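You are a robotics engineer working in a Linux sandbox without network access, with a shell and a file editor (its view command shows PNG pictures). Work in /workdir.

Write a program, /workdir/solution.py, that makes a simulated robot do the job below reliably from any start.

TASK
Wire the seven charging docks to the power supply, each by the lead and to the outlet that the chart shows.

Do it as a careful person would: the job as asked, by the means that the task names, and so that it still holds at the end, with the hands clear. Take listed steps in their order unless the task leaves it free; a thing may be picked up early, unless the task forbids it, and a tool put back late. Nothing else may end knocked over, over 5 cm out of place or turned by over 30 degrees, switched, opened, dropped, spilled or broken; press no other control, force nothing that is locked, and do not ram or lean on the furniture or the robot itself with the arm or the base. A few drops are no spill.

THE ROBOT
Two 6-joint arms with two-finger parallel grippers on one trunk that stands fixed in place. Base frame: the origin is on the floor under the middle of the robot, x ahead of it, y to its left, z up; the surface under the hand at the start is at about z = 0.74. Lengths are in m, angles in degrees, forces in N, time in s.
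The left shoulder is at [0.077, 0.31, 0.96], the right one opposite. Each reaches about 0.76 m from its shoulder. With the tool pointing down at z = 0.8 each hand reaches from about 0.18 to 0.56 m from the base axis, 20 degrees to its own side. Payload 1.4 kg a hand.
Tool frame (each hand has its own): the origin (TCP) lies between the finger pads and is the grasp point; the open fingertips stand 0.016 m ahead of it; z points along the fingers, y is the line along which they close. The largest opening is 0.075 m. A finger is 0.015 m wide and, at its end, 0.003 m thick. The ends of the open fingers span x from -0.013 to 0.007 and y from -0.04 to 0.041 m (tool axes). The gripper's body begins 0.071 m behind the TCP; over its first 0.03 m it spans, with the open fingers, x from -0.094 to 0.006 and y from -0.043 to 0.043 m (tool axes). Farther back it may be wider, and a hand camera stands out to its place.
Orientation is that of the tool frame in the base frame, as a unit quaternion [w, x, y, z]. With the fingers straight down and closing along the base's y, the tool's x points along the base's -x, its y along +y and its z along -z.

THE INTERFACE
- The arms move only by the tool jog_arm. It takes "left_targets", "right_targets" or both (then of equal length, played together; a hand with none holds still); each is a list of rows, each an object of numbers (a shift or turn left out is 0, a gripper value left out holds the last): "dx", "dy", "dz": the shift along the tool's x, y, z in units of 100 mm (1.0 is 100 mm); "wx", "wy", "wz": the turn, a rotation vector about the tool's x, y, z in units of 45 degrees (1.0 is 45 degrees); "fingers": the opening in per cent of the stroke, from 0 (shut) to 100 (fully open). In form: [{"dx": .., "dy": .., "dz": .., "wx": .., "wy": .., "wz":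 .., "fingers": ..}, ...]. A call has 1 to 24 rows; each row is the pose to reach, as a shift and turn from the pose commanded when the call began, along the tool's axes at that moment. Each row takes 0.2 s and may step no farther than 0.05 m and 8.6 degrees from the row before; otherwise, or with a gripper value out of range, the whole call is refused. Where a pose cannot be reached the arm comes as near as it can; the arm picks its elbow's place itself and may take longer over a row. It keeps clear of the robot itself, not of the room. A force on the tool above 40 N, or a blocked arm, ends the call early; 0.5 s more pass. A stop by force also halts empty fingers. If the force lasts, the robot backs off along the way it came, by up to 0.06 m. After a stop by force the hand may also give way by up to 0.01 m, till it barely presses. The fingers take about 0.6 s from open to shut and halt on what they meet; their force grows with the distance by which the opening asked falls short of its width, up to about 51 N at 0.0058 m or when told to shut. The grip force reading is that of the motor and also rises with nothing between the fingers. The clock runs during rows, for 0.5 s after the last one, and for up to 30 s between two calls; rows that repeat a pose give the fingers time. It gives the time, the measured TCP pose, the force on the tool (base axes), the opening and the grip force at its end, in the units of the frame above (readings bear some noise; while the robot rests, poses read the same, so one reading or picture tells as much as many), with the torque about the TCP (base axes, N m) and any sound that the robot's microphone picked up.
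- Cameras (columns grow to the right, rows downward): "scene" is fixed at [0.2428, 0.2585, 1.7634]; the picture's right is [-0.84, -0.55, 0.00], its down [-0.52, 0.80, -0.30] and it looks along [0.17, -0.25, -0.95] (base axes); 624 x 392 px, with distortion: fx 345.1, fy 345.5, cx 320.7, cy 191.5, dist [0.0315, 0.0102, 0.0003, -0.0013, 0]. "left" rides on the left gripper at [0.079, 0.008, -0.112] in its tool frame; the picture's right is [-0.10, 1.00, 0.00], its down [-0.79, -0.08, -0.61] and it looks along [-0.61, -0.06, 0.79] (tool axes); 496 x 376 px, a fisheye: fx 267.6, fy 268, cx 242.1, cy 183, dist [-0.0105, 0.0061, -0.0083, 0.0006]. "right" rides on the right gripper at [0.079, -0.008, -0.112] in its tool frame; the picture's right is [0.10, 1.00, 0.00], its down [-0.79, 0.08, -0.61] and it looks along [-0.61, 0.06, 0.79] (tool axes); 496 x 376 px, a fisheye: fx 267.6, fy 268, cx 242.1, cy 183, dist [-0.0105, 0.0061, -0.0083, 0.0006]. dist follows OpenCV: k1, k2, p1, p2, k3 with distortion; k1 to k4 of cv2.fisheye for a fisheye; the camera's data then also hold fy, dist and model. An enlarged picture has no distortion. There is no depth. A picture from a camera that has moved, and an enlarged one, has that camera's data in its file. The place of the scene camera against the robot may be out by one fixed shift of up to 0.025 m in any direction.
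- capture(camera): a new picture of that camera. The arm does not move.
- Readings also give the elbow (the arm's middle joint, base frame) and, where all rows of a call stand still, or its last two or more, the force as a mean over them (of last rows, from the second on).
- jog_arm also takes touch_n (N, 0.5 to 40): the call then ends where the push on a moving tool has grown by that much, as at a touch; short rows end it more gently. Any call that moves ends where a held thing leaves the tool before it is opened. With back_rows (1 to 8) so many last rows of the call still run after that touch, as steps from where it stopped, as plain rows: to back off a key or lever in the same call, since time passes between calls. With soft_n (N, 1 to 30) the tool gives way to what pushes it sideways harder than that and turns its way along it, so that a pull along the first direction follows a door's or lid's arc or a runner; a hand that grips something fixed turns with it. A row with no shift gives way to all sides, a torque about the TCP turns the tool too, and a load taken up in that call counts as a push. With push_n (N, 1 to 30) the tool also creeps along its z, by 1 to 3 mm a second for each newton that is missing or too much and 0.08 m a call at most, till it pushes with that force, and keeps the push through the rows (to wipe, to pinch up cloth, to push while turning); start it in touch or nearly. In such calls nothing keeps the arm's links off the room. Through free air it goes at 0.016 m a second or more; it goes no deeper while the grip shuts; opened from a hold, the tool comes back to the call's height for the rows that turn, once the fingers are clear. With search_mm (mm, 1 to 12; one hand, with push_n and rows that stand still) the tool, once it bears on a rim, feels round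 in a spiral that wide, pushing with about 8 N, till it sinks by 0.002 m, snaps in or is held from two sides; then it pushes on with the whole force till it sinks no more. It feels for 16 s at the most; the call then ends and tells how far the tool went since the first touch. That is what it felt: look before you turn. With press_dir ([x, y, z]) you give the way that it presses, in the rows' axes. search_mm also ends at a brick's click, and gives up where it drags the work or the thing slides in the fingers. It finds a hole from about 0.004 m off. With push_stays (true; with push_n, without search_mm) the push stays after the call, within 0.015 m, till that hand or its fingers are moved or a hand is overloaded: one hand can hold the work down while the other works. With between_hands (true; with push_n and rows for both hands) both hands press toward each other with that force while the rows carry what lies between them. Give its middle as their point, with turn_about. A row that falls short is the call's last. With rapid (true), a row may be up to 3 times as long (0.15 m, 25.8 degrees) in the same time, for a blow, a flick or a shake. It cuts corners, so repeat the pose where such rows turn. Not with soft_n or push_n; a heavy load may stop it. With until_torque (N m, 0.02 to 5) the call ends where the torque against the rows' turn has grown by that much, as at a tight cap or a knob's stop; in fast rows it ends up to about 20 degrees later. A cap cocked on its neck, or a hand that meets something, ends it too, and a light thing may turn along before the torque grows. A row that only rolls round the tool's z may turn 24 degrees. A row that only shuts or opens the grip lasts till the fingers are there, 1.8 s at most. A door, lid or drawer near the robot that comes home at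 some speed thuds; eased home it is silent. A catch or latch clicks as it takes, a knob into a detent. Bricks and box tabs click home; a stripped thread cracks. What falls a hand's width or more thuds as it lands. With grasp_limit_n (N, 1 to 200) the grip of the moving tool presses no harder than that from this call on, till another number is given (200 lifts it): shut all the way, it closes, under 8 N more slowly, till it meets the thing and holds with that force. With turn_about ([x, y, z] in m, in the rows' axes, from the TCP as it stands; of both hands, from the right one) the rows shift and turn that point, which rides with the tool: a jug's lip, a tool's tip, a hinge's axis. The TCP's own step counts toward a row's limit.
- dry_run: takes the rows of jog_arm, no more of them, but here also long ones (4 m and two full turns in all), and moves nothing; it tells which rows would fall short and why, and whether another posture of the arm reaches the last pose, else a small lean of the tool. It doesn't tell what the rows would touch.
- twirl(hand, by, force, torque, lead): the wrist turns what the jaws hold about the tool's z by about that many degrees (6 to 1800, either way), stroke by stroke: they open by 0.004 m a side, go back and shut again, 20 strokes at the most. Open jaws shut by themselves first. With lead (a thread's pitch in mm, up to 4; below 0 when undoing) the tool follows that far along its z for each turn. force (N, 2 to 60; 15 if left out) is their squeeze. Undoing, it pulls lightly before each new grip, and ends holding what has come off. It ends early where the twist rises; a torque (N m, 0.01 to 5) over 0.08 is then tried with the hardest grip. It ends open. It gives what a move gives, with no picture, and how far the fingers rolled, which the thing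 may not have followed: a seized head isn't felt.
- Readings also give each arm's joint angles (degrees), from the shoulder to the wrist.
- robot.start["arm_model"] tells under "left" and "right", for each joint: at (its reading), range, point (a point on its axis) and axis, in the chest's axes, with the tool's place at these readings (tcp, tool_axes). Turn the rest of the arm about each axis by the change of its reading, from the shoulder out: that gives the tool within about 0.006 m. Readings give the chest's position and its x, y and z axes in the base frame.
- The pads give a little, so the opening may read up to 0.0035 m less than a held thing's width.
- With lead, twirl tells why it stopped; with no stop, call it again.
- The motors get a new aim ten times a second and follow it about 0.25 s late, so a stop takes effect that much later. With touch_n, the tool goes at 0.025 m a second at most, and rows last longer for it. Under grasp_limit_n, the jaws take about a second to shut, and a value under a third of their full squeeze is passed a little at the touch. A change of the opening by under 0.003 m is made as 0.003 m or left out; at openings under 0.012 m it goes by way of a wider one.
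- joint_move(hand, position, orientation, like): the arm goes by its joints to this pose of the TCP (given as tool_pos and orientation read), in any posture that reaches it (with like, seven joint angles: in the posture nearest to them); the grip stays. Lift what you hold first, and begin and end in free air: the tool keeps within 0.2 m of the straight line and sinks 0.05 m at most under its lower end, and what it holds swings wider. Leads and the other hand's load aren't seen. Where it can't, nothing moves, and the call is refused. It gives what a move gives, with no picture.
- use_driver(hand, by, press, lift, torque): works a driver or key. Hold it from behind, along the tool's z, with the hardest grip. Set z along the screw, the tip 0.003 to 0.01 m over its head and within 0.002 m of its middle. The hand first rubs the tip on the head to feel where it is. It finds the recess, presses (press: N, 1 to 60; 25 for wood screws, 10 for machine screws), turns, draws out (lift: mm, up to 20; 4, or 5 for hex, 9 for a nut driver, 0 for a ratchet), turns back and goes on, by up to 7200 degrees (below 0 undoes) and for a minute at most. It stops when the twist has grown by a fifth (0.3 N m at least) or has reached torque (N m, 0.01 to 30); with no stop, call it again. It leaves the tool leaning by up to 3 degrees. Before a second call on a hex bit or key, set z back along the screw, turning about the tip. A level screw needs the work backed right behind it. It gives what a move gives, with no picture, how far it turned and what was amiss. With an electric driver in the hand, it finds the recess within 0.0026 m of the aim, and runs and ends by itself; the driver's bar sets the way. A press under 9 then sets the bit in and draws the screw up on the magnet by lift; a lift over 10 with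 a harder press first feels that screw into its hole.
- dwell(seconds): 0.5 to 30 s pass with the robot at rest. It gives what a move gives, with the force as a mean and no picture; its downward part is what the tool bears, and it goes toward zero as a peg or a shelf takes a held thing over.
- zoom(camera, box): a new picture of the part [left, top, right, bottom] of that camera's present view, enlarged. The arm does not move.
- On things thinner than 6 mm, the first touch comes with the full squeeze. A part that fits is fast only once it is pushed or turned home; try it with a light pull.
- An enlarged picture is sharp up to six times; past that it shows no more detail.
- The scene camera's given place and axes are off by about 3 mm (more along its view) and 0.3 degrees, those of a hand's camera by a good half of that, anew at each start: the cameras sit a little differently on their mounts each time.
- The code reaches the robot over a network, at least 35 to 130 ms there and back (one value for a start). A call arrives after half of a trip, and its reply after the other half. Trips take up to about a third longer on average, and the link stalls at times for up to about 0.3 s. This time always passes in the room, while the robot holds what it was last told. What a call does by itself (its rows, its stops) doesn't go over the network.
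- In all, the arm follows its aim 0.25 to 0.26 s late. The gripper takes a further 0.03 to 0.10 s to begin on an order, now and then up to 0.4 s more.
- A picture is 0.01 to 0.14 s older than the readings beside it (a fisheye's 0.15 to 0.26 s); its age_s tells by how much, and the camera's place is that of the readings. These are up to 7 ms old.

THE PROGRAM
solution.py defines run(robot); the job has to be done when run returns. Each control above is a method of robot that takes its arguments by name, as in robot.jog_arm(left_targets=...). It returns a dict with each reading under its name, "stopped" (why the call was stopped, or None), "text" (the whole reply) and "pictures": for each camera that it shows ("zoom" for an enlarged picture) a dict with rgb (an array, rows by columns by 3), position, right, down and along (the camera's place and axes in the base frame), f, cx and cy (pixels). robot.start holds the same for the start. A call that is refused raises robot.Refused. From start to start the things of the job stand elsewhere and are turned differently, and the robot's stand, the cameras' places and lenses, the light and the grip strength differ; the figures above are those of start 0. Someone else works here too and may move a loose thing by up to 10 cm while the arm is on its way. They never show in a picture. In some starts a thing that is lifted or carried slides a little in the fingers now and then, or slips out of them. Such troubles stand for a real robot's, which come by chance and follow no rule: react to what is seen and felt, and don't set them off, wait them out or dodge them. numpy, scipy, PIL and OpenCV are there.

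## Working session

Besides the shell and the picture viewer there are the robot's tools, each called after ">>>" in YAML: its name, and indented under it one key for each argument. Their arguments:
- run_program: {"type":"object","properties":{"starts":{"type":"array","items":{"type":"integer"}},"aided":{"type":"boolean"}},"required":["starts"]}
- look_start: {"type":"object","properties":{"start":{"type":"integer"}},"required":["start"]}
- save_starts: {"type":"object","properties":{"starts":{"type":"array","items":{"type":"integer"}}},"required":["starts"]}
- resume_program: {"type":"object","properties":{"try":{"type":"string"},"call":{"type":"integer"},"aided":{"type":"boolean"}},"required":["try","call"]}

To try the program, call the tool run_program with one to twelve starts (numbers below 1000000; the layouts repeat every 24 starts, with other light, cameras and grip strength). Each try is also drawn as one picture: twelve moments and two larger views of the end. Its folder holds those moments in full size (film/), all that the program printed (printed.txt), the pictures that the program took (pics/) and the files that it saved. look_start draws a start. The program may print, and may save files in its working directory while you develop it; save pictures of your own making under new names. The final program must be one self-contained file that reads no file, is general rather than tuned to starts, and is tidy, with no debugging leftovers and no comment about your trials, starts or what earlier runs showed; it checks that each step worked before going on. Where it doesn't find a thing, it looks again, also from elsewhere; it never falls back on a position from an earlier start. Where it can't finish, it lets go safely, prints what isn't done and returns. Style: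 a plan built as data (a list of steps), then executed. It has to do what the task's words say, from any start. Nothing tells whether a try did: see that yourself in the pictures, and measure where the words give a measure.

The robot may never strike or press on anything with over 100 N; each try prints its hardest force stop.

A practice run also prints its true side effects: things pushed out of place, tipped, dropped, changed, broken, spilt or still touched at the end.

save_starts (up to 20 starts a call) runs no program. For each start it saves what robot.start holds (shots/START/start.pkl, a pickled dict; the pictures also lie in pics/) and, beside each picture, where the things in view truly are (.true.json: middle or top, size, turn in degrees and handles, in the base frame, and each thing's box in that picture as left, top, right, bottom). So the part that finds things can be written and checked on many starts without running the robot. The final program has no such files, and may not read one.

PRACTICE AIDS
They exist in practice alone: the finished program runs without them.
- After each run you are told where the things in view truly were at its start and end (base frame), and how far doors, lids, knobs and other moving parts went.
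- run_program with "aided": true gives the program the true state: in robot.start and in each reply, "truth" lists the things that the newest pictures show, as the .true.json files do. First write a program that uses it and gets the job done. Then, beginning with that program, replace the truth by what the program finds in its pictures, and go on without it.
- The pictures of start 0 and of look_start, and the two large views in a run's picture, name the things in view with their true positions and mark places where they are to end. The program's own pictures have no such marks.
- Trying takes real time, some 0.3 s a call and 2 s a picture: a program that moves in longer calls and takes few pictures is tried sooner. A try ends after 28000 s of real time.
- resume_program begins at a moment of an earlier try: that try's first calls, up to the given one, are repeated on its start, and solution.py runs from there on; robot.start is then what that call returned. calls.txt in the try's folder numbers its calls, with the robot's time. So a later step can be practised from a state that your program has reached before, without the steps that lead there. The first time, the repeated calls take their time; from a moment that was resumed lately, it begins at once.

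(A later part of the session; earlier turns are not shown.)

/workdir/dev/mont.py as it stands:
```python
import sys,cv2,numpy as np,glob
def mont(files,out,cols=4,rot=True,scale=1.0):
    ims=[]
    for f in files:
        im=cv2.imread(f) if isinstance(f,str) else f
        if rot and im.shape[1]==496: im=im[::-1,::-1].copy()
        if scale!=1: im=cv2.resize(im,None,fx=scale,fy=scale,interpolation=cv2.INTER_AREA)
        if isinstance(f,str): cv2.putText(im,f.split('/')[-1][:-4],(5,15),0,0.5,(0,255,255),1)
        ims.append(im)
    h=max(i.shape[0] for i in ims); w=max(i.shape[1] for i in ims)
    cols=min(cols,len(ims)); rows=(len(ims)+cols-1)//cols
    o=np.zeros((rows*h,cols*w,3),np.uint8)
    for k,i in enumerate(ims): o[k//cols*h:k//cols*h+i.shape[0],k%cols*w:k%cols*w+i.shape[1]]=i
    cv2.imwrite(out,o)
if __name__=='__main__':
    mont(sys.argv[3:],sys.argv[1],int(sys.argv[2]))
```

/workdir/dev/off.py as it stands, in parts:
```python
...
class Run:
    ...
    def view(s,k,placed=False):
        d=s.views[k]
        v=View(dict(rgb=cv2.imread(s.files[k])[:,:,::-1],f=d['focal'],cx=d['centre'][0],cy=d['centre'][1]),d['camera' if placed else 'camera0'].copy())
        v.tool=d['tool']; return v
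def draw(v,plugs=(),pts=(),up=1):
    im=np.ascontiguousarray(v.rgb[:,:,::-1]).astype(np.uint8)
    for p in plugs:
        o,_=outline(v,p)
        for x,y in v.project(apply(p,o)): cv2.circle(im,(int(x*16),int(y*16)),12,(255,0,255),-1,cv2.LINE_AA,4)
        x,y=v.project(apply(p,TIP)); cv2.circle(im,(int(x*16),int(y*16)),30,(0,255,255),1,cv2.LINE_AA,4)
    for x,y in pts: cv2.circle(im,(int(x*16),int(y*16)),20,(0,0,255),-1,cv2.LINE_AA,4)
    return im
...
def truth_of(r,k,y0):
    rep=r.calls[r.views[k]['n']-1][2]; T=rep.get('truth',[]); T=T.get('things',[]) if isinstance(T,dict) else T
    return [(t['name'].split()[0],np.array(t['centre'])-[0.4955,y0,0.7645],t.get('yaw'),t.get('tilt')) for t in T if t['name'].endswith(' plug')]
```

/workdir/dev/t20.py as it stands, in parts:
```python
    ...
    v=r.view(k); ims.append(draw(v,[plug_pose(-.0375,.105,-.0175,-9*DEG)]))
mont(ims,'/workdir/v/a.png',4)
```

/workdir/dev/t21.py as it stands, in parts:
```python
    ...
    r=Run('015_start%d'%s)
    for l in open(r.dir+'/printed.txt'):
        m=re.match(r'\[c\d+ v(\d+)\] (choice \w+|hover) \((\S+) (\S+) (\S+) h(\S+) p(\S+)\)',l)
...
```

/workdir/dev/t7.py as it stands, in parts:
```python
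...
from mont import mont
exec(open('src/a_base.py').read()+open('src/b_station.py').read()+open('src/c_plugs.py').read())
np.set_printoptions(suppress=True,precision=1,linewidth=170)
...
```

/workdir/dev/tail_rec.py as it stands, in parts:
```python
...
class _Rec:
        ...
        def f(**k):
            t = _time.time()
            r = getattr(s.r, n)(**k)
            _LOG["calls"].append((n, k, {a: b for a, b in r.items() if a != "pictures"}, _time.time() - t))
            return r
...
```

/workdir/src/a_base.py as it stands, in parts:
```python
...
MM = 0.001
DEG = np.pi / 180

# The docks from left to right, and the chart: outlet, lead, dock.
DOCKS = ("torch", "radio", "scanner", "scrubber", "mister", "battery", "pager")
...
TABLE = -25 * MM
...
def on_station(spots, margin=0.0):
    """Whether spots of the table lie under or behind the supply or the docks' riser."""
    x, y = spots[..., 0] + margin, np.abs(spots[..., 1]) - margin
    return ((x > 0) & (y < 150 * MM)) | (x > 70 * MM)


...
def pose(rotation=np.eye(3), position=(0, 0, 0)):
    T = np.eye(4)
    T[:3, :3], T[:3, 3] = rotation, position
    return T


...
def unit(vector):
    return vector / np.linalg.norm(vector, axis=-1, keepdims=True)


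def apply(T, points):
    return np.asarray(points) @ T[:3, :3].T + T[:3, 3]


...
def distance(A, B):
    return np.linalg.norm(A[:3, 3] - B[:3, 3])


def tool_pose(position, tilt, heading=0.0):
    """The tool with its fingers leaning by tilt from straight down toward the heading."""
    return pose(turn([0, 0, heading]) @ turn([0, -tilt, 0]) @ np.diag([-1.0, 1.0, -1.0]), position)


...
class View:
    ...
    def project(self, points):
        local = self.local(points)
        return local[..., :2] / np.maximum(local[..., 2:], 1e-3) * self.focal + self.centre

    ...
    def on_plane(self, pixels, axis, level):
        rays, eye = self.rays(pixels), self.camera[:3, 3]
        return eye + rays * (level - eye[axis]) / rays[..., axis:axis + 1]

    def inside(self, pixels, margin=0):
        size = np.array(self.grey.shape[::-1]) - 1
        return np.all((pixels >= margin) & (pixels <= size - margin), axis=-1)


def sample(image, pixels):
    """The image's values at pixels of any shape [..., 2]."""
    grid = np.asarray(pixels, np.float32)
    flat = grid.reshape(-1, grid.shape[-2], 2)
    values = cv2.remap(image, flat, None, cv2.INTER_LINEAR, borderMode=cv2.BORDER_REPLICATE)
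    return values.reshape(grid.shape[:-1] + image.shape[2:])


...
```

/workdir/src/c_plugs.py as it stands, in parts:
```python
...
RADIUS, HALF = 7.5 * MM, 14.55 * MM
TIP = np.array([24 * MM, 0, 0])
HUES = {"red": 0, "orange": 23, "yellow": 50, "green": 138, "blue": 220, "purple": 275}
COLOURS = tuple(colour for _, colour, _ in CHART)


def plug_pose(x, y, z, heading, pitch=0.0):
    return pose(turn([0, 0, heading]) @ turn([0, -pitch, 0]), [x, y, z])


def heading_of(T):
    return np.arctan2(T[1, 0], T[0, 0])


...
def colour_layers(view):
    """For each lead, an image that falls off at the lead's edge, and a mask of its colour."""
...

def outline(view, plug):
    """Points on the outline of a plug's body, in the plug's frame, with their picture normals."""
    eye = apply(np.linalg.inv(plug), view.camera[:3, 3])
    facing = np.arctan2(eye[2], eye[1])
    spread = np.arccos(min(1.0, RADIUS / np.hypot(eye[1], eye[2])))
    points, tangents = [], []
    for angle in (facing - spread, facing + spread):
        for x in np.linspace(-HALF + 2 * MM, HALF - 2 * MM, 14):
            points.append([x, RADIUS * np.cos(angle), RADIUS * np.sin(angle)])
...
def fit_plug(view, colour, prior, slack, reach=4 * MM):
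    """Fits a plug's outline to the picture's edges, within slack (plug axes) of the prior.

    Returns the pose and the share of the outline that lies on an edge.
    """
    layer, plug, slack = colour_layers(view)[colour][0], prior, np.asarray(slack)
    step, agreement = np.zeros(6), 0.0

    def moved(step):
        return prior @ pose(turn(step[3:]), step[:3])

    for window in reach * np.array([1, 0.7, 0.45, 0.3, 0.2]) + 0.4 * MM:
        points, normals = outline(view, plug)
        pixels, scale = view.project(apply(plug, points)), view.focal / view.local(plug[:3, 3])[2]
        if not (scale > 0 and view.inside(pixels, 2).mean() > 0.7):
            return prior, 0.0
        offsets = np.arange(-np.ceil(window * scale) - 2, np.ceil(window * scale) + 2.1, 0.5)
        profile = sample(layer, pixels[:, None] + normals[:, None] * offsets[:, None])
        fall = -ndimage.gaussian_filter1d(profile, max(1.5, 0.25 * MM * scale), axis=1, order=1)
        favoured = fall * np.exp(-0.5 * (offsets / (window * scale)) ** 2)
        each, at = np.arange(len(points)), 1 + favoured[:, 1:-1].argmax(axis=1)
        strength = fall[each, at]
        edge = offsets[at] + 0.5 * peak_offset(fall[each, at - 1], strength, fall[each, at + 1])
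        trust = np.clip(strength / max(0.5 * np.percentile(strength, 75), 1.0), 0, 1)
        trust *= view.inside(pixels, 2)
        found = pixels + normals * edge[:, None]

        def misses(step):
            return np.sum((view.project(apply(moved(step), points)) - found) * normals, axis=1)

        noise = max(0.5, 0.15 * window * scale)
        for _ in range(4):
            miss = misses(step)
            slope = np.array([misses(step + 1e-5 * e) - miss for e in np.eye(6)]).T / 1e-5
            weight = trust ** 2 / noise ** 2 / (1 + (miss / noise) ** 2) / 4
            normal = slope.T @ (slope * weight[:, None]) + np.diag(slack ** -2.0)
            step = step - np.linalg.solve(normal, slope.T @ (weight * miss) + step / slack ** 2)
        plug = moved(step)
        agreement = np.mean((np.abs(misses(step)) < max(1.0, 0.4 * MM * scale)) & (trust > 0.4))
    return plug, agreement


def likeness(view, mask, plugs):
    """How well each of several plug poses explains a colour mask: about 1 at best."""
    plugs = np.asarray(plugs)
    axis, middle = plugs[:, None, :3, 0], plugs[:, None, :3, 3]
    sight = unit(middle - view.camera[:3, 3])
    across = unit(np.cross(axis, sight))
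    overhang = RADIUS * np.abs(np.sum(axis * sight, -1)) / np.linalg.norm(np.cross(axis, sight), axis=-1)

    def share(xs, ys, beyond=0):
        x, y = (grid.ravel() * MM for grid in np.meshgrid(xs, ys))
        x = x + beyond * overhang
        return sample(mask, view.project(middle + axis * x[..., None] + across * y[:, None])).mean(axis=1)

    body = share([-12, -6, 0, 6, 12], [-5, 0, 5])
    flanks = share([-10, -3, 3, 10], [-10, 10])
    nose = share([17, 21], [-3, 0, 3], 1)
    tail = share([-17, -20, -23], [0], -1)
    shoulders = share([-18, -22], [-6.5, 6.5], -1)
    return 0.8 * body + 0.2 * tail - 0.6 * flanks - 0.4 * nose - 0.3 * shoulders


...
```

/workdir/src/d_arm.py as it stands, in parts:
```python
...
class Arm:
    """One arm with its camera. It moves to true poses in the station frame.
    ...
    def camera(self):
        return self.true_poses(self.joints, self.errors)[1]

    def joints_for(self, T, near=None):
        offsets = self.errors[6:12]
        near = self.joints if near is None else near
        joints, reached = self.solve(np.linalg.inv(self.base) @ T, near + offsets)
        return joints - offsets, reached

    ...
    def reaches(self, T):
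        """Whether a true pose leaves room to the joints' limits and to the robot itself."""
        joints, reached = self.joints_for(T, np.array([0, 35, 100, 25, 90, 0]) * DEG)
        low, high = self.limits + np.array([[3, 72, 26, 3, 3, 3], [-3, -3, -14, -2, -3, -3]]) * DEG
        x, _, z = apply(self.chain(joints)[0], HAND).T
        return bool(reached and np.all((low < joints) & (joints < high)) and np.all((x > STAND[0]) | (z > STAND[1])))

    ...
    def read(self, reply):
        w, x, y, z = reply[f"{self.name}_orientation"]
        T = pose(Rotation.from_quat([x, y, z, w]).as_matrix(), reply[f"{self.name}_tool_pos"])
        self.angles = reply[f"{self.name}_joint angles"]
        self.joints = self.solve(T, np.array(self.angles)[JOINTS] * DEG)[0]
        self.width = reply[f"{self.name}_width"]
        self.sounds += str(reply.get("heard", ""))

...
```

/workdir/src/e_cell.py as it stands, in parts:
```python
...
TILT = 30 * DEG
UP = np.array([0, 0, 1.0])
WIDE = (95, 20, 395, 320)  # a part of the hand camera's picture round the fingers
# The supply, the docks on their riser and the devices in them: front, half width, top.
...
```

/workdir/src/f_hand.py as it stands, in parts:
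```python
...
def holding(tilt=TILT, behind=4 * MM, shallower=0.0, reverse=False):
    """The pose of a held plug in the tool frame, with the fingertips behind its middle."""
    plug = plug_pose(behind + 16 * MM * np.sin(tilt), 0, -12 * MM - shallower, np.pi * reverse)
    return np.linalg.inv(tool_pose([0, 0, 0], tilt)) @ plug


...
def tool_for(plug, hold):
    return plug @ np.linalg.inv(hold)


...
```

```bash
cd /workdir; cat dev/sim0.py | head -30; python3 - <<'E'
exec(open('/workdir/dev/off.py').read())
class R: pass
for s in (0,13,20):
    r=R(); r.start=pickle.load(open(f'shots/{s}/start.pkl','rb'))
    a=Arm(r,'left'); a.errors[:3]=-np.array([0.4955,0,0.7645])
    seed=np.array([0, 35, 100, 25, 90, 0]) * DEG
    def J(T):
        j,ok=a.joints_for(T,seed); return j/DEG if ok else np.full(6,np.nan)
    print('start',s,r.start['chest position'])
    for y in (100,50,0,-30,-60):
        print(y,'dock',[ '%d'%np.nan_to_num(J(tool_for(pose(position=[0.075-HALF,y*MM,0.055]),holding(t*DEG)))[2]) for t in (22,30,36,43)],
          'outlet',[ '%d'%np.nan_to_num(J(tool_for(pose(position=[0.0-HALF,y*MM,0.0]),holding(t*DEG)))[2]) for t in (22,30,36,43)], J(tool_for(pose(position=[0.075-HALF,y*MM,0.055]),holding(30*DEG))))
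    if s==0:
      for x in (20,-40,-100,-140,-180,-220,-260,-300):
        print('table x',x,[(y,'%d%s'%(np.nan_to_num(J(tool_for(plug_pose(x*MM,y*MM,-0.0175,0),holding()))[2]),'' if a.reaches(tool_for(plug_pose(x*MM,y*MM,-0.0175,0),holding())) else '!')) for y in (400,300,150,50,0,-50,-100,-150,-200)])
      for x in (-180,-215,-250,-280):
        print('tilt0 x',x,[(y,t,a.reaches(tool_pose([x*MM,y*MM,0.16],t*DEG))) for y in (300,100,0,-100) for t in (0,)],J(tool_pose([x*MM,0.25,0.16],0)))
      for x in (-180,-215,-250,-280):
        print('cable x',x,[(y,t,a.reaches(tool_pose([x*MM,y*MM,-0.009],t*DEG))) for y in (300,100,0,) for t in (0,15,30)])
E
```

```text
exec(open('/workdir/dev/off.py').read())
import time
def say(*a): print(*a)
class R: start=pickle.load(open('shots/0/start.pkl','rb'))
job=Job(R)
for a in job.arms.values():
    a.errors[:3]=-np.array([0.495,-0.02,0.765]); job.ready.append(a)
for t in (22,30,36,43):
    print(t,[ (s[:4]+s[-1], ''.join(a.name[0] for a in job.ready if job.can_insert(a,s,holding(t*DEG)))) for s in SOCKETS])
for b in (-3,1,4,7): print(b,[round(1000*clearance(tool_for(seated(s),holding(t*DEG,b*MM))),1) for s in ('outlet 4','mister dock') for t in (22,30,36)])
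t=time.time()
for x in (40,0,-50,-100,-130,-160,-190,-220):
    print(x,' '.join('%5s'%''.join(a.name[0]+str(next((k for k,t in enumerate((30,36,22,43,12,3)) if job.can_grasp(a,plug_pose(x*MM,y*MM,TABLE+RADIUS,0),holding(t*DEG))),'-')) for a in job.ready) for y in range(360,-361,-60)))
print(time.time()-t)
start 0 [-0.0001, 0.0, 0.9601]
100 dock ['60', '76', '86', '96'] outlet ['93', '103', '110', '118'] [ 24.51  45.79  76.71  29.77 101.97  21.53]
50 dock ['46', '65', '76', '87'] outlet ['83', '94', '101', '109'] [ 29.68  51.68  65.85  35.82 104.33  26.25]
0 dock ['0', '49', '63', '75'] outlet ['71', '83', '90', '98'] [ 34.36  60.23  49.62  44.65 106.39  30.62]
-30 dock ['0', '32', '52', '66'] outlet ['61', '74', '82', '90'] [ 36.95  68.85  32.76  53.6  107.49  33.06]
-60 dock ['0', '0', '35', '54'] outlet ['48', '64', '73', '82'] [nan nan nan nan nan nan]
table x 20 [(400, '106'), (300, '110'), (150, '101'), (50, '85'), (0, '72'), (-50, '55'), (-100, '0!'), (-150, '0!'), (-200, '0!')]
table x -40 [(400, '123'), (300, '127'), (150, '117'), (50, '101'), (0, '90'), (-50, '76'), (-100, '57'), (-150, '0!'), (-200, '0!')]
table x -100 [(400, '137'), (300, '142'), (150, '132'), (50, '115'), (0, '104'), (-50, '90'), (-100, '74'), (-150, '51'), (-200, '0!')]
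table x -140 [(400, '146'), (300, '152'), (150, '140'), (50, '122'), (0, '111'), (-50, '98'), (-100, '82'), (-150, '61'), (-200, '0!')]
table x -180 [(400, '155!'), (300, '161!'), (150, '148!'), (50, '129!'), (0, '117!'), (-50, '104!'), (-100, '88!'), (-150, '69!'), (-200, '38!')]
table x -220 [(400, '162!'), (300, '170!'), (150, '154!'), (50, '134!'), (0, '122!'), (-50, '108!'), (-100, '93!'), (-150, '74!'), (-200, '48!')]
table x -260 [(400, '169!'), (300, '0!'), (150, '159!'), (50, '137!'), (0, '125!'), (-50, '111!'), (-100, '96!'), (-150, '78!'), (-200, '53!')]
table x -300 [(400, '173!'), (300, '0!'), (150, '163!'), (50, '140!'), (0, '127!'), (-50, '113!'), (-100, '98!'), (-150, '80!'), (-200, '56!')]
tilt0 x -180 [(300, 0, True), (100, 0, True), (0, 0, True), (-100, 0, False)] [  9.49   8.28 108.42  63.29  90.     9.47]
tilt0 x -215 [(300, 0, True), (100, 0, True), (0, 0, True), (-100, 0, False)] [ 10.72   0.91 116.42  62.66  90.    10.7 ]
tilt0 x -250 [(300, 0, True), (100, 0, True), (0, 0, True), (-100, 0, True)] [ 12.3   -6.64 123.57  63.06  90.    12.29]
tilt0 x -280 [(300, 0, True), (100, 0, True), (0, 0, True), (-100, 0, True)] [ 14.08 -13.35 129.03  64.31  90.    14.06]
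cable x -180 [(300, 0, True), (300, 15, True), (300, 30, False), (100, 0, True), (100, 15, True), (100, 30, False), (0, 0, True), (0, 15, True), (0, 30, False)]
cable x -215 [(300, 0, True), (300, 15, False), (300, 30, False), (100, 0, True), (100, 15, False), (100, 30, False), (0, 0, True), (0, 15, False), (0, 30, False)]
cable x -250 [(300, 0, False), (300, 15, False), (300, 30, False), (100, 0, False), (100, 15, False), (100, 30, False), (0, 0, False), (0, 15, False), (0, 30, False)]
cable x -280 [(300, 0, False), (300, 15, False), (300, 30, False), (100, 0, False), (100, 15, False), (100, 30, False), (0, 0, False), (0, 15, False), (0, 30, False)]
start 13 [0.0001, -0.0, 0.9601]
100 dock ['60', '76', '86', '96'] outlet ['93', '103', '110', '118'] [ 24.5   45.72  76.85  29.71 101.97  21.54]
50 dock ['46', '66', '76', '87'] outlet ['83', '94', '101', '109'] [ 29.67  51.6   66.01  35.75 104.33  26.26]
0 dock ['0', '49', '63', '75'] outlet ['71', '83', '90', '98'] [ 34.36  60.13  49.84  44.56 106.39  30.63]
-30 dock ['0', '33', '52', '66'] outlet ['61', '74', '82', '90'] [ 36.95  68.68  33.13  53.43 107.49  33.07]
-60 dock ['0', '0', '35', '55'] outlet ['48', '64', '73', '82'] [nan nan nan nan nan nan]
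start 20 [-0.0001, -0.0001, 0.9601]
100 dock ['60', '76', '86', '96'] outlet ['93', '103', '110', '118'] [ 24.48  45.78  76.77  29.73 101.96  21.52]
50 dock ['46', '65', '76', '87'] outlet ['83', '94', '101', '109'] [ 29.65  51.66  65.93  35.77 104.32  26.24]
0 dock ['0', '49', '63', '75'] outlet ['71', '83', '90', '98'] [ 34.33  60.19  49.74  44.59 106.38  30.61]
-30 dock ['0', '32', '52', '66'] outlet ['61', '74', '82', '90'] [ 36.92  68.76  32.99  53.49 107.48  33.06]
-60 dock ['0', '0', '35', '54'] outlet ['48', '64', '73', '82'] [nan nan nan nan nan nan]
```

```bash
cd /workdir; grep -B7 "push (10, 18" runs/01[45]*/printed.txt | grep -v "stop:" | cut -c10-130 | sed 's/printed.txt//' | grep -E "push|poke|--"; grep -h "push" runs/01[45]*/printed.txt | grep -v snap| sed 's/.*push \(([^)]*)\).*/\1/' | sort | uniq -c
```

```text
start13/-[c147 v40] poke [ 7.36 -1.26 -0.3 ]
start13/-[c148 v40]   push (4, 4) [10.94 -0.27  2.15] 
start13/-[c149 v40]   push (8, 12, 15, 18, 20, 20) [20.41  0.56  3.03] 
start13/-[c150 v40]   push (0, 0) [9.21 2.74 2.56] 
start13/:[c151 v40]   push (10, 18, 24, 28, 32, 32) [19.66  0.42  5.67] 
start13/-[c530 v117] poke [ 5.77 -0.71  0.07]
start13/-[c531 v117]   push (4, 4) [7.58 0.54 1.64] 
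start13/-[c532 v117]   push (8, 12, 15, 18, 20, 20) [17.18  5.7   7.8 ] 
start13/-[c533 v117]   push (0, 0) [ 5.94 -4.32  5.61] 
start13/:[c534 v117]   push (10, 18, 24, 28, 32, 32) [136.76  45.48 120.71] 
start13/-[c566 v123]   push (4, 4) [5.38 0.54 0.17] 
start13/-[c567 v123]   push (8, 12, 15, 18, 20, 20) [ 9.53 -0.07  0.66] 
start13/-[c569 v123]   push (12, 18, 23, 26, 26) [12.44  0.06  1.48] 
start13/-[c571 v123]   push (0, 0) [8.69 2.33 0.18] 
start13/:[c572 v123]   push (10, 18, 24, 28, 32, 32) [13.46 -0.33  2.37] snap
start13/-[c943 v185]   push (4, 4) [ 6.03 -0.31  0.12] 
start13/-[c944 v185]   push (8, 12, 15, 18, 20, 20) [11.02 -0.18  2.7 ] 
start13/-[c946 v185]   push (12, 18, 23, 26, 26) [12.57 -0.26  3.63] 
start13/-[c948 v185]   push (0, 0) [9.65 1.31 2.78] 
start13/:[c949 v185]   push (10, 18, 24, 28, 32, 32) [16.91 -0.51  6.49] snap
start7/-[c818 v176]   push (4, 4) [8.88 0.15 0.89] 
start7/-[c819 v176]   push (8, 12, 15, 18, 20, 20) [13.63  1.26  0.71] 
start7/-[c821 v176]   push (12, 18, 23, 26, 26) [16.75  0.93  2.35] 
start7/-[c823 v176]   push (0, 0) [14.02  1.59  2.1 ] 
start7/:[c824 v176]   push (10, 18, 24, 28, 32, 32) [18.46  1.51  4.11] snap
     63 (0, 0)
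      2 (10, 18, 24, 28, 32, 32)
     36 (12, 18, 23, 26, 26)
    195 (4, 4)
    107 (8, 12, 15, 18, 20, 20)
```

```bash
cd /workdir; rm -rf src_old12; cp -r src src_old14; python3 - <<'E'
s=open('src/c_plugs.py').read()
a=s.index('def outline(')
s=s[:a]+'''def lead_masks(view, colour):
    """Where a lead shows in a picture, and where the other leads do."""
    layers = colour_layers(view)
    others = np.any([layers[other][1] for other in COLOURS if other != colour], axis=0)
    return layers[colour][1].astype(np.float32), others.astype(np.float32)


def share_of(view, mask, frame, xs, ys, z=0):
    """The share of a level patch (in mm, in a plug's or cable's frame) that a mask covers."""
    patch = np.stack(np.broadcast_arrays(np.asarray(xs)[:, None], ys, z), axis=-1) * MM
    return sample(mask, view.project(apply(frame, patch))).mean()


'''+s[a:]
s=s.replace('''    step, agreement = np.zeros(6), 0.0

    def moved''','''    step, agreement, others = np.zeros(6), 0.0, lead_masks(view, colour)[1]

    def moved''')
s=s.replace('''        trust *= view.inside(pixels, 2)
''','''        hidden = sample(others, pixels - normals * 1 * MM * scale) > 0.5
        trust *= view.inside(pixels, 2) & ~hidden
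''')
s=s.replace('''        agreement = np.mean((np.abs(misses(step)) < max(1.0, 0.4 * MM * scale)) & (trust > 0.4))
''','''        on_edge = (np.abs(misses(step)) < max(1.0, 0.4 * MM * scale)) & (trust > 0.4)
        agreement = on_edge.mean() / max(1 - 0.8 * hidden.mean(), 0.6)
''')
s=s.replace("Returns the pose and the share of the outline that lies on an edge.","Returns the pose and the share of the unhidden outline that lies on an edge.")
a=s.index('def likeness(')
s=s[:a]+'''def likeness(view, masks, middles, heading):
    """How well a lying plug at each of these places explains a lead's mask: about 1 at best."""
    own, others = masks
    axis, middles = np.array([np.cos(heading), np.sin(heading), 0]), middles[:, None]
    sight = unit(middles - view.camera[:3, 3])
    across = np.cross(axis, sight)
    overhang = RADIUS * np.abs(sight @ axis) / np.linalg.norm(across, axis=-1)

    def shares(xs, ys, beyond=0):
        x, y = (grid.ravel() * MM for grid in np.meshgrid(xs, ys))
        pixels = view.project(middles + axis * (x + beyond * overhang)[..., None] + unit(across) * y[:, None])
        return sample(own, pixels).mean(axis=1), sample(others, pixels).mean(axis=1)

    body, over_body = shares([-12, -8, -4, 0, 4, 8, 12], [-5, 0, 5])
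    tail, over_tail = shares([-17, -20, -23, -27], [0], -1)
    flanks = shares([-10, -3, 3, 10], [-10, 10])[0]
    nose = shares([17, 21], [-3, 0, 3], 1)[0]
    shoulders = shares([-18, -22], [-6.5, 6.5], -1)[0]
    return (0.8 * (body + 0.7 * np.minimum(over_body, body)) + 0.2 * (tail + 0.6 * over_tail)
            - 0.6 * flanks - 0.4 * nose - 0.3 * shoulders)


def find_plugs(view, colour, area):
    """The plugs of one colour that lie in an area (x0, x1, y0, y1), also under other leads."""
    xs, ys = np.arange(area[0], area[1], MM), np.arange(area[2], area[3], MM)
    ground = np.stack(np.broadcast_arrays(xs[:, None], ys, TABLE + RADIUS), axis=-1)
    pixels, masks = view.project(ground), lead_masks(view, colour)
    own, others = ((sample(mask, pixels) > 0.5) & view.inside(pixels) & ~on_station(ground) for mask in masks)
    bridged = ndimage.binary_closing(own, iterations=5) & ndimage.binary_dilation(others)
    depth = ndimage.distance_transform_edt(own | bridged)
    thick = ndimage.binary_dilation((depth > 3.9) & (ndimage.maximum_filter(depth, size=21) < 17), iterations=2)
    places, headings = ground[::2, ::2][thick[::2, ::2]], np.arange(0, 360, 10) * DEG
    if len(places) == 0:
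        return []
    scores = np.array([likeness(view, masks, places, heading) for heading in headings])
    slack = np.r_[10 * MM, 10 * MM, 2.5 * MM, 1e-6, 6 * DEG, 20 * DEG]
    plugs = []
    for _ in range(8):
        way, place = np.unravel_index(scores.argmax(), scores.shape)
        if scores.max() < 0.45:
            break
        plug, agreement = fit_plug(view, colour, plug_pose(*places[place], headings[way]), slack, 3 * MM)
        found = agreement > 0.5 and all(distance(plug, other) > 11 * MM for other in plugs)
        plugs += [plug] * bool(found)
        scores[:, np.linalg.norm(places - places[place], axis=1) < (11 if found else 6) * MM] = 0
    return plugs


def trace_cable(view, colour, plug, length):
    """Follows a plug's cable back over the table, as long as it shows or lies under other leads.

    Returns a frame every STRIDE, with its x toward the plug.
    """
    own, others = lead_masks(view, colour)
    bends = np.array([0, -7, 7, -16, 16, -28, 28]) * DEG
    start = apply(plug, [-HALF - STRIDE, 0, 0])
    paths, scores, gaps = np.array([[np.r_[start, heading_of(plug)]]]), np.zeros(1), np.zeros(1)
    for level in np.maximum(start[2] - 1 * MM * np.arange(length / STRIDE), TABLE + CABLE):
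        headings = (paths[:, -1, 3, None] + bends).ravel()
        axes = np.c_[np.cos(headings), np.sin(headings), 0 * headings]
        points = np.repeat(paths[:, -1, :3], len(bends), axis=0) - STRIDE * axes
        points[:, 2] = level
        pixels = view.project(points[:, None] + np.cross(UP, axes)[:, None] * np.linspace(-2, 2, 5)[:, None] * MM)
        seen, hidden = (sample(mask, pixels).mean(axis=1) * view.inside(pixels[:, 2]) for mask in (own, others))
        gaps = (np.repeat(gaps, len(bends)) + 1) * (seen + hidden < 0.4)
        scores = (scores[:, None] - 1.5 * bends ** 2).ravel() + seen + 0.5 * hidden
        order = np.array([k for k in np.argsort(-scores) if gaps[k] < 3], int)
        if len(order) == 0:
            break
        steps = np.c_[points, headings]
        keep = order[np.sort(np.unique(np.round(steps[order] / [MM, MM, 1, 10 * DEG]), axis=0, return_index=True)[1])[:60]]
        paths = np.concatenate([paths[keep // len(bends)], steps[keep, None]], axis=1)
        scores, gaps = scores[keep], gaps[keep]
    return [plug_pose(*step) for step in np.c_[paths[0, :, :3], ndimage.uniform_filter1d(paths[0, :, 3], 4)]]


def is_overlaid(view, colour, plugs):
    """Whether another lead lies across the cable of these plugs."""
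    others = lead_masks(view, colour)[1]
    return any(share_of(view, others, frame, [-2, 0, 2], [0]) > 0.5
               for plug in plugs for frame in trace_cable(view, colour, plug, 190 * MM))
'''
s=s.replace('''TIP = np.array([24 * MM, 0, 0])
''','''TIP = np.array([24 * MM, 0, 0])
CABLE = 2.3 * MM  # the radius of a cable
STRIDE = 5 * MM  # the step in which a cable is followed
''')
open('src/c_plugs.py','w').write(s)
s=open('src/a_base.py').read()
s=s.replace("DEG = np.pi / 180\n","DEG = np.pi / 180\nUP = np.array([0, 0, 1.0])\n")
open('src/a_base.py','w').write(s)
s=open('src/e_cell.py').read()
s=s.replace("UP = np.array([0, 0, 1.0])\n","")
open('src/e_cell.py','w').write(s)
E
cat > dev/t30.py <<'E'
exec(open('/workdir/dev/off.py').read())
import time
BGR=dict(red=(0,0,255),orange=(0,128,255),yellow=(0,255,255),green=(0,255,0),blue=(255,100,0),purple=(255,0,200),white=(0,0,0))
ims=[]
for a in sys.argv[2:]:
    if 'start' in a: r=Run(a); continue
    v=r.view(int(a)); t=time.time()
    c=v.on_plane(v.centre*0+248,2,TABLE)
    allp=[];tr=[];txt=''
    for col in COLOURS:
        ps=find_plugs(v,col,(-0.3,0.065,c[1]-0.2,c[1]+0.2)); allp+=ps
        for p in ps: tr.append((col,trace_cable(v,col,p,0.19)))
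        if ps: txt+=' %s%d%s'%(col[:2],len(ps),'*'*is_overlaid(v,col,ps))
    im=draw(v,allp)
    for col,fs in tr:
        for x,y in v.project([f[:3,3] for f in fs]): cv2.circle(im,(int(x),int(y)),1,(255,255,255) if col!='white' else (0,0,0),-1)
    im=im[::-1,::-1].copy()
    cv2.putText(im,r.dir.split('/')[-1]+' v'+a+txt,(5,15),0,0.5,(0,255,255),1); ims.append(im)
    print(a,txt,round(time.time()-t,1))
mont(ims,'/workdir/v/a.png',int(sys.argv[1]),rot=False)
E
python3 dev/t30.py 3 014_start13 8 9 59 61 014_start2 72 75 97 123 014_start22 83
```

```text
8  gr6* bl2 wh3 ye3* 1.3
9  re3* gr2* bl5* ye2 1.2
59  re3* gr4* bl4* wh2* ye3* 1.4
61  re3* gr3* bl4* wh3* or1 ye3* 1.6
72  gr1 wh3* pu3* or3 ye2 1.1
75  gr1 wh2* pu3* or3 ye4* 1.1
97  re2 gr3 bl3 wh1 0.9
123  wh3* pu3* or2 ye5* 1.1
83  pu2* or2* ye3 0.9
```

View /workdir/v/a.png

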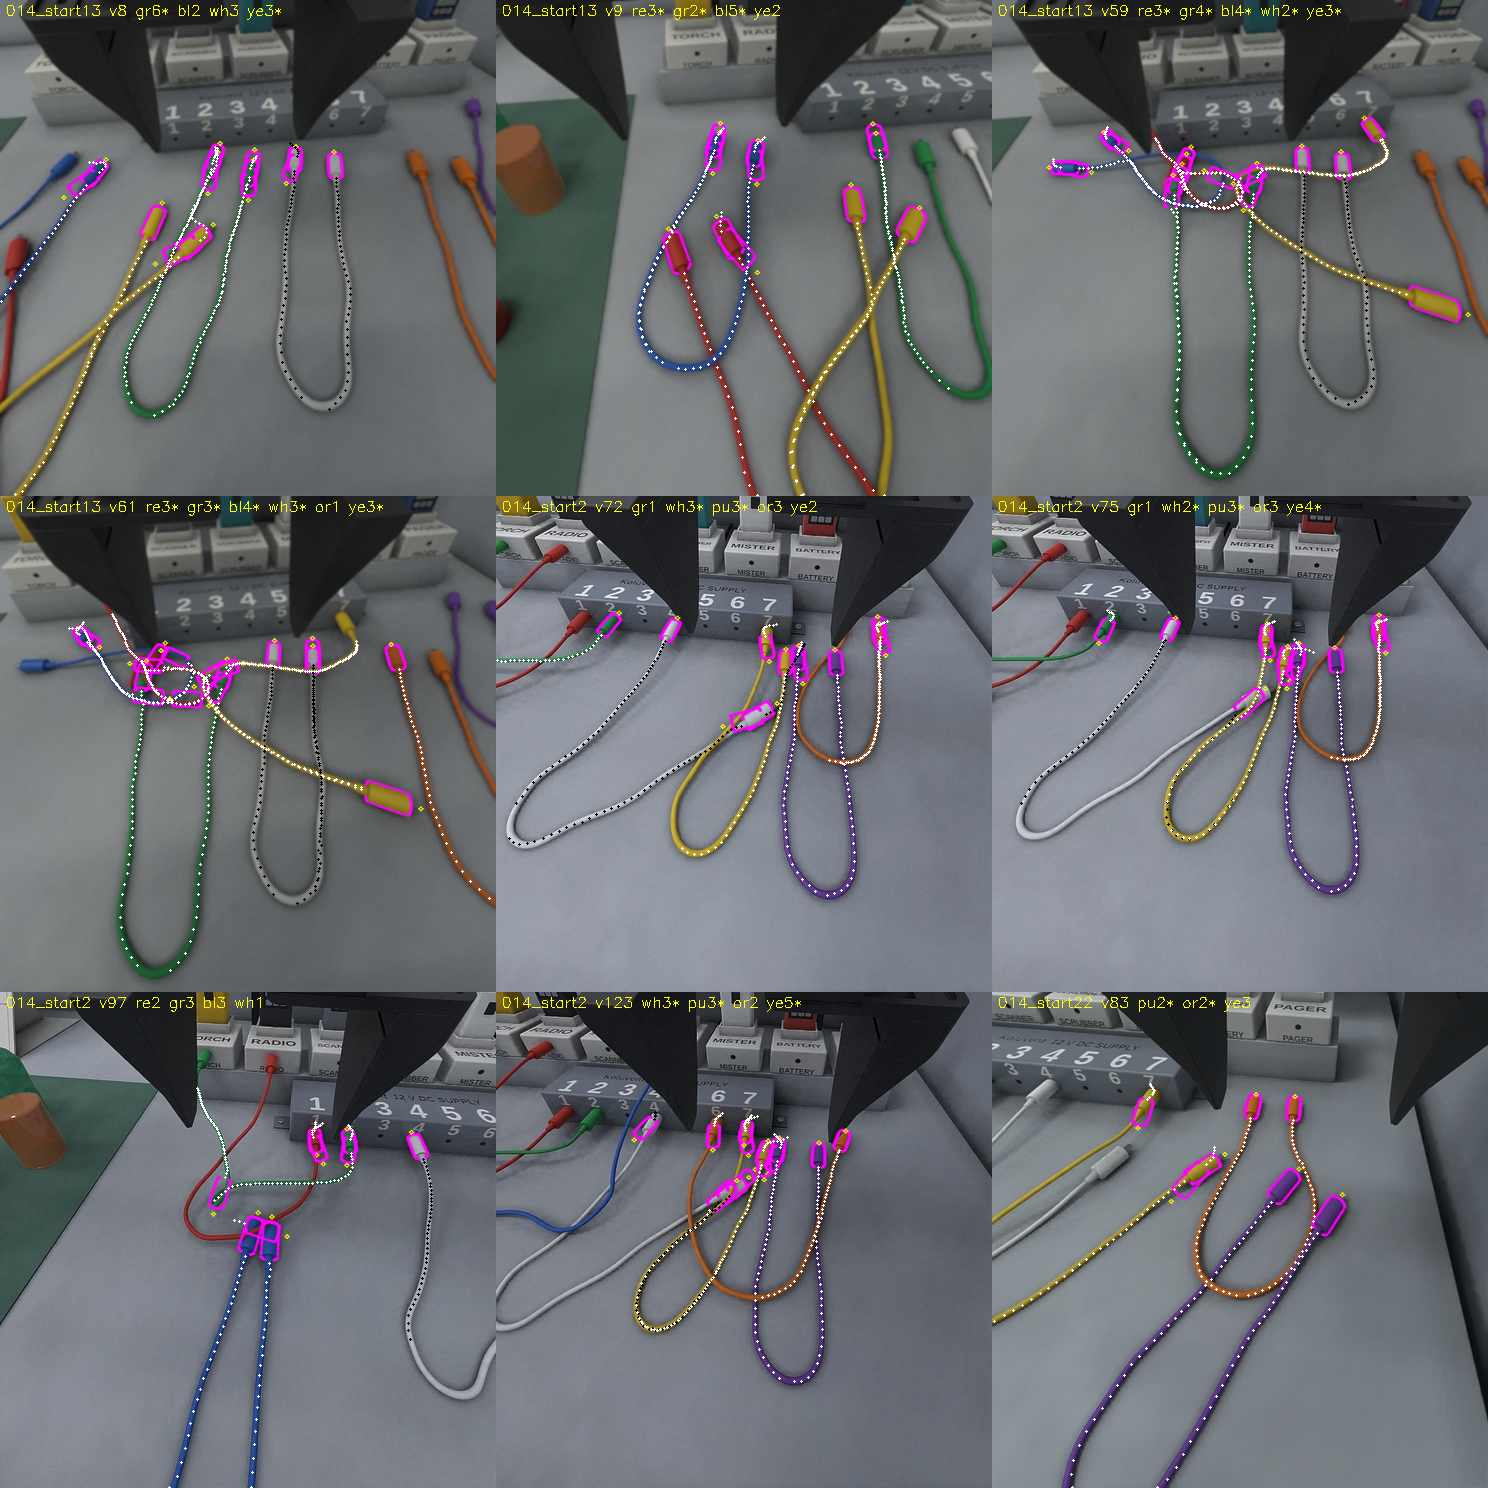

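```bash
cd /workdir; python3 - <<'E'
s=open('src/c_plugs.py').read()
old=s[s.index("        plug, agreement = fit_plug(view, colour, plug_pose(*places[place]"):s.index("    return plugs\n")]
new='''        plug, agreement = fit_plug(view, colour, plug_pose(*places[place], headings[way]), slack, 3 * MM)
        DBG.append((plug, scores.max(), agreement, share_of(view, masks[0], plug, np.arange(-12, 13), np.arange(-5, 6))))
        scores[:, np.linalg.norm(places - places[place], axis=1) < 6 * MM] = 0
        if agreement > 0.45:
            plugs.append(plug)
            along, aside, _ = np.abs(apply(np.linalg.inv(plug), places)).T
            scores[:, (along < 27 * MM) & (aside < 11.5 * MM)] = 0
'''
s=s.replace(old,new)
s=s.replace('''        gaps = (np.repeat(gaps, len(bends)) + 1) * (seen + hidden < 0.4)
''','''        gaps = (np.repeat(gaps, len(bends)) + np.where(hidden > 0.4, 1, 3)) * (seen < 0.4)
''').replace("if gaps[k] < 3]","if gaps[k] < 9]")
open('src/c_plugs.py','w').write(s)
E
cat > dev/t31.py <<'E'
exec(open('/workdir/dev/off.py').read())
rows=[];miss=[]
for name,y0 in (('015_start13',-.07),('015_start7',-.02),('015_start22',-.07),('015_start2',-.12)):
    r=Run(name)
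    for k,d in enumerate(r.views):
        kind=d['tag'].split('/')[-2]
        if kind not in('survey','inspect'): continue
        v=r.view(k); c=v.on_plane(v.centre*0+248,2,TABLE); T=truth_of(r,k,y0)
        area=(-0.3,0.065,c[1]-0.2,c[1]+0.2)
        for col in COLOURS:
            DBG=[]; ps=find_plugs(v,col,area)
            ts=[t for t in T if t[0]==col]
            tp=[v.on_plane(v.project(t[1]+[0.0,0,0]),2,TABLE+RADIUS) for t in ts]
            for p,sc,ag,own in DBG:
                e=min([np.linalg.norm(p[:3,3]-q) for q in tp]+[1])
                rows.append((name,k,kind,col,e*1000,sc,ag,own))
            for t,q in zip(ts,tp):
                if t[1][2]<-0.005 and v.inside(v.project(t[1]),25) and area[2]+.02<q[1]<area[3]-.02:
                    ok=any(np.linalg.norm(p[:3,3]-q)<0.011 for p in ps)
                    miss.append((name,k,kind,col,ok,t[1]*1000,t[3]))
pickle.dump((rows,miss),open('/workdir/v/t31.pkl','wb'))
for kind in('survey','inspect'):
    R=np.array([x[4:] for x in rows if x[2]==kind]); good=R[:,0]<11
    print(kind,'good',good.sum(),np.percentile(R[good,1:],[1,3,10,50],axis=0).T.round(2).tolist(),'bad',(~good).sum(),np.percentile(R[~good,1:],[50,90,97,100],axis=0).T.round(2).tolist())
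    m=[x for x in miss if x[2]==kind]; print('missed',sum(not x[4] for x in m),'of',len(m))
print([x[:2]+x[3:4]+tuple(np.round(x[4:],2).tolist()) for x in rows if x[4]>=11 and x[6]>0.45][:60])
print([(x[0][9:],x[1],x[2][0],x[3],x[5].round().tolist(),x[6]) for x in miss if not x[4]])
E
time python3 dev/t31.py
```

```text
survey good 481 [[0.56, 0.59, 0.66, 0.97], [0.57, 0.71, 0.85, 1.0], [0.49, 0.57, 0.87, 1.0]] bad 587 [[0.56, 0.78, 1.0, 1.0], [0.4, 0.69, 1.0, 1.0], [0.51, 1.0, 1.0, 1.0]]
missed 3 of 347
inspect good 132 [[0.48, 0.49, 0.58, 0.96], [0.0, 0.0, 0.0, 0.94], [0.7, 0.73, 0.79, 1.0]] bad 58 [[0.57, 0.7, 0.75, 0.81], [0.13, 0.31, 0.37, 0.85], [0.65, 0.9, 0.99, 1.0]]
missed 0 of 82
[('015_start13', 8, 'yellow', 66.51, 0.66, 0.46, 0.58), ('015_start13', 9, 'blue', 18.82, 0.46, 0.46, 0.71), ('015_start13', 18, 'orange', 1000.0, 1.0, 1.0, 1.0), ('015_start13', 18, 'orange', 1000.0, 1.0, 1.0, 1.0), ('015_start13', 19, 'purple', 1000.0, 1.0, 1.0, 1.0), ('015_start13', 19, 'purple', 1000.0, 0.99, 1.0, 1.0), ('015_start13', 19, 'orange', 1000.0, 1.0, 1.0, 1.0), ('015_start13', 19, 'orange', 1000.0, 1.0, 1.0, 1.0), ('015_start13', 26, 'purple', 1000.0, 0.94, 1.0, 1.0), ('015_start13', 26, 'orange', 1000.0, 1.0, 0.98, 1.0), ('015_start13', 26, 'orange', 1000.0, 1.0, 1.0, 1.0), ('015_start13', 26, 'yellow', 17.55, 0.59, 0.58, 0.86), ('015_start13', 27, 'red', 184.76, 0.46, 0.52, 0.22), ('015_start13', 28, 'red', 174.46, 0.6, 0.48, 0.18), ('015_start13', 29, 'green', 18.6, 0.48, 0.56, 0.78), ('015_start13', 30, 'red', 180.13, 0.52, 0.5, 0.19), ('015_start13', 30, 'green', 18.92, 0.63, 0.54, 0.77), ('015_start13', 31, 'orange', 1000.0, 0.77, 1.0, 1.0), ('015_start13', 37, 'red', 11.99, 0.69, 0.61, 0.91), ('015_start13', 49, 'orange', 1000.0, 1.0, 1.0, 1.0), ('015_start13',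 49, 'orange', 1000.0, 1.0, 0.97, 1.0), ('015_start13', 49, 'yellow', 18.71, 0.68, 0.56, 0.71), ('015_start13', 49, 'yellow', 18.0, 0.54, 0.48, 0.64), ('015_start13', 55, 'orange', 1000.0, 1.0, 1.0, 1.0), ('015_start13', 55, 'yellow', 17.62, 0.61, 0.59, 0.92), ('015_start13', 56, 'green', 149.15, 0.49, 0.53, 0.55), ('015_start13', 56, 'blue', 12.15, 0.46, 0.48, 0.55), ('015_start13', 69, 'yellow', 16.19, 0.67, 0.61, 0.93), ('015_start13', 76, 'orange', 1000.0, 1.0, 1.0, 1.0), ('015_start13', 76, 'yellow', 17.53, 0.61, 0.59, 0.92), ('015_start7', 18, 'orange', 1000.0, 1.0, 1.0, 1.0), ('015_start7', 18, 'orange', 1000.0, 1.0, 1.0, 1.0), ('015_start7', 19, 'purple', 1000.0, 1.0, 1.0, 1.0), ('015_start7', 19, 'purple', 1000.0, 1.0, 1.0, 1.0), ('015_start7', 19, 'orange', 1000.0, 1.0, 1.0, 1.0), ('015_start7', 19, 'orange', 1000.0, 0.99, 1.0, 1.0), ('015_start7', 20, 'red', 13.34, 0.56, 0.54, 0.82), ('015_start7', 20, 'yellow', 17.77, 0.46, 0.48, 0.67), ('015_start7', 20, 'yellow', 20.1, 0.45, 0.46, 0.66), ('015_start7', 26, 'blue', 146.61, 0.48, 0.51, 0.42), ('015_start7', 26, 'purple', 1000.0, 1.0, 1.0, 1.0), ('015_start7', 26, 'purple', 1000.0, 1.0, 1.0, 1.0), ('015_start7', 26, 'orange', 1000.0, 1.0, 1.0, 1.0), ('015_start7', 26, 'orange', 1000.0, 0.97, 1.0, 1.0), ('015_start7', 26, 'yellow', 101.57, 0.68, 0.47, 0.39), ('015_start7', 26, 'yellow', 24.5, 0.5, 0.54, 0.77), ('015_start7', 34, 'blue', 23.06, 0.64, 0.48, 0.83), ('015_start7', 35, 'red', 16.42, 0.66, 0.58, 0.85), ('015_start7', 35, 'blue', 42.19, 0.59, 0.46, 0.55), ('015_start7', 41, 'blue', 16.91, 0.64, 0.61, 0.96), ('015_start7', 41, 'blue', 58.09, 0.53, 0.58, 0.57), ('015_start7', 42, 'red', 124.38, 0.59, 0.45, 0.21), ('015_start7', 42, 'blue', 50.36, 0.73, 0.46, 0.59), ('015_start7', 42, 'orange', 1000.0, 0.98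, 0.94, 1.0), ('015_start7', 42, 'orange', 1000.0, 0.65, 0.45, 0.27), ('015_start7', 42, 'yellow', 96.16, 0.78, 0.57, 0.44), ('015_start7', 42, 'yellow', 17.4, 0.64, 0.61, 0.94), ('015_start7', 49, 'red', 17.04, 0.62, 0.58, 0.88), ('015_start7', 49, 'blue', 19.19, 0.52, 0.48, 0.6), ('015_start7', 50, 'red', 14.86, 0.61, 0.6, 0.84)]
[('7', 41, 's', 'blue', [-108.0, 165.0, -16.0], 92), ('7', 87, 's', 'blue', [-11.0, -9.0, -17.0], 90), ('22', 20, 's', 'red', [16.0, 241.0, -17.0], 90)]
real	1m2.725s
user	1m3.387s
sys	0m0.853s
```

```bash
cd /workdir; python3 - <<'E'
import pickle,numpy as np
rows,miss=pickle.load(open('v/t31.pkl','rb'))
for kind in('survey','inspect'):
    R=np.array([x[4:] for x in rows if x[2]==kind and x[4]<900 and x[6]>0.45]); good=R[:,0]<12
    for th in (1.0,1.1,1.2,1.3,1.4):
        ok=(R[:,1]+R[:,2]>th)&(R[:,3]>0.4)
        print(kind,th,'good lost',(good&~ok).sum(),'bad kept',(~good&ok).sum(), 'of which <26mm',((~good)&ok&(R[:,0]<26)).sum())
print([x[:2]+x[3:4]+tuple(np.round(x[4:],2).tolist()) for x in rows if 26<x[4]<900 and x[5]+x[6]>1.2 and x[7]>.4])
print([x[:2]+x[3:4]+tuple(np.round(x[4:],2).tolist()) for x in rows if x[4]<12 and x[5]+x[6]<1.25 and x[6]>.3])
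E
```

```text
survey 1.0 good lost 3 bad kept 83 of which <26mm 68
survey 1.1 good lost 4 bad kept 69 of which <26mm 57
survey 1.2 good lost 5 bad kept 51 of which <26mm 44
survey 1.3 good lost 10 bad kept 8 of which <26mm 6
survey 1.4 good lost 17 bad kept 0 of which <26mm 0
inspect 1.0 good lost 0 bad kept 0 of which <26mm 0
inspect 1.1 good lost 0 bad kept 0 of which <26mm 0
inspect 1.2 good lost 2 bad kept 0 of which <26mm 0
inspect 1.3 good lost 3 bad kept 0 of which <26mm 0
inspect 1.4 good lost 4 bad kept 0 of which <26mm 0
[('015_start7', 42, 'yellow', 96.16, 0.78, 0.57, 0.44), ('015_start7', 64, 'yellow', 98.05, 0.69, 0.51, 0.5), ('015_start7', 75, 'blue', 38.62, 0.75, 0.48, 0.72), ('015_start7', 81, 'blue', 42.35, 0.7, 0.52, 0.72), ('015_start7', 87, 'yellow', 94.25, 0.7, 0.57, 0.5), ('015_start22', 44, 'white', 42.66, 0.72, 0.59, 0.8), ('015_start22', 92, 'blue', 51.14, 0.64, 0.64, 0.48)]
[('015_start13', 55, 'blue', 5.12, 0.59, 0.59, 0.87), ('015_start13', 56, 'red', 6.69, 0.75, 0.48, 0.99), ('015_start13', 71, 'green', 4.31, 0.72, 0.41, 1.0), ('015_start7', 43, 'red', 3.82, 0.57, 0.41, 1.0), ('015_start7', 66, 'blue', 9.63, 0.5, 0.31, 0.77), ('015_start7', 73, 'red', 3.84, 0.71, 0.46, 1.0), ('015_start7', 76, 'red', 9.44, 0.74, 0.37, 0.99), ('015_start22', 20, 'white', 10.19, 0.55, 0.44, 0.77), ('015_start22', 44, 'yellow', 11.84, 0.61, 0.63, 0.96), ('015_start22', 62, 'yellow', 5.11, 0.6, 0.41, 1.0), ('015_start22', 68, 'blue', 9.81, 0.66, 0.42, 0.57), ('015_start22', 69, 'blue', 8.34, 0.73, 0.39, 0.71), ('015_start22', 83, 'red', 3.03, 0.64, 0.52, 1.0), ('015_start2', 50, 'green', 4.38, 0.67, 0.56, 1.0), ('015_start2', 71, 'white', 11.38, 0.57, 0.5, 0.67)]
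```

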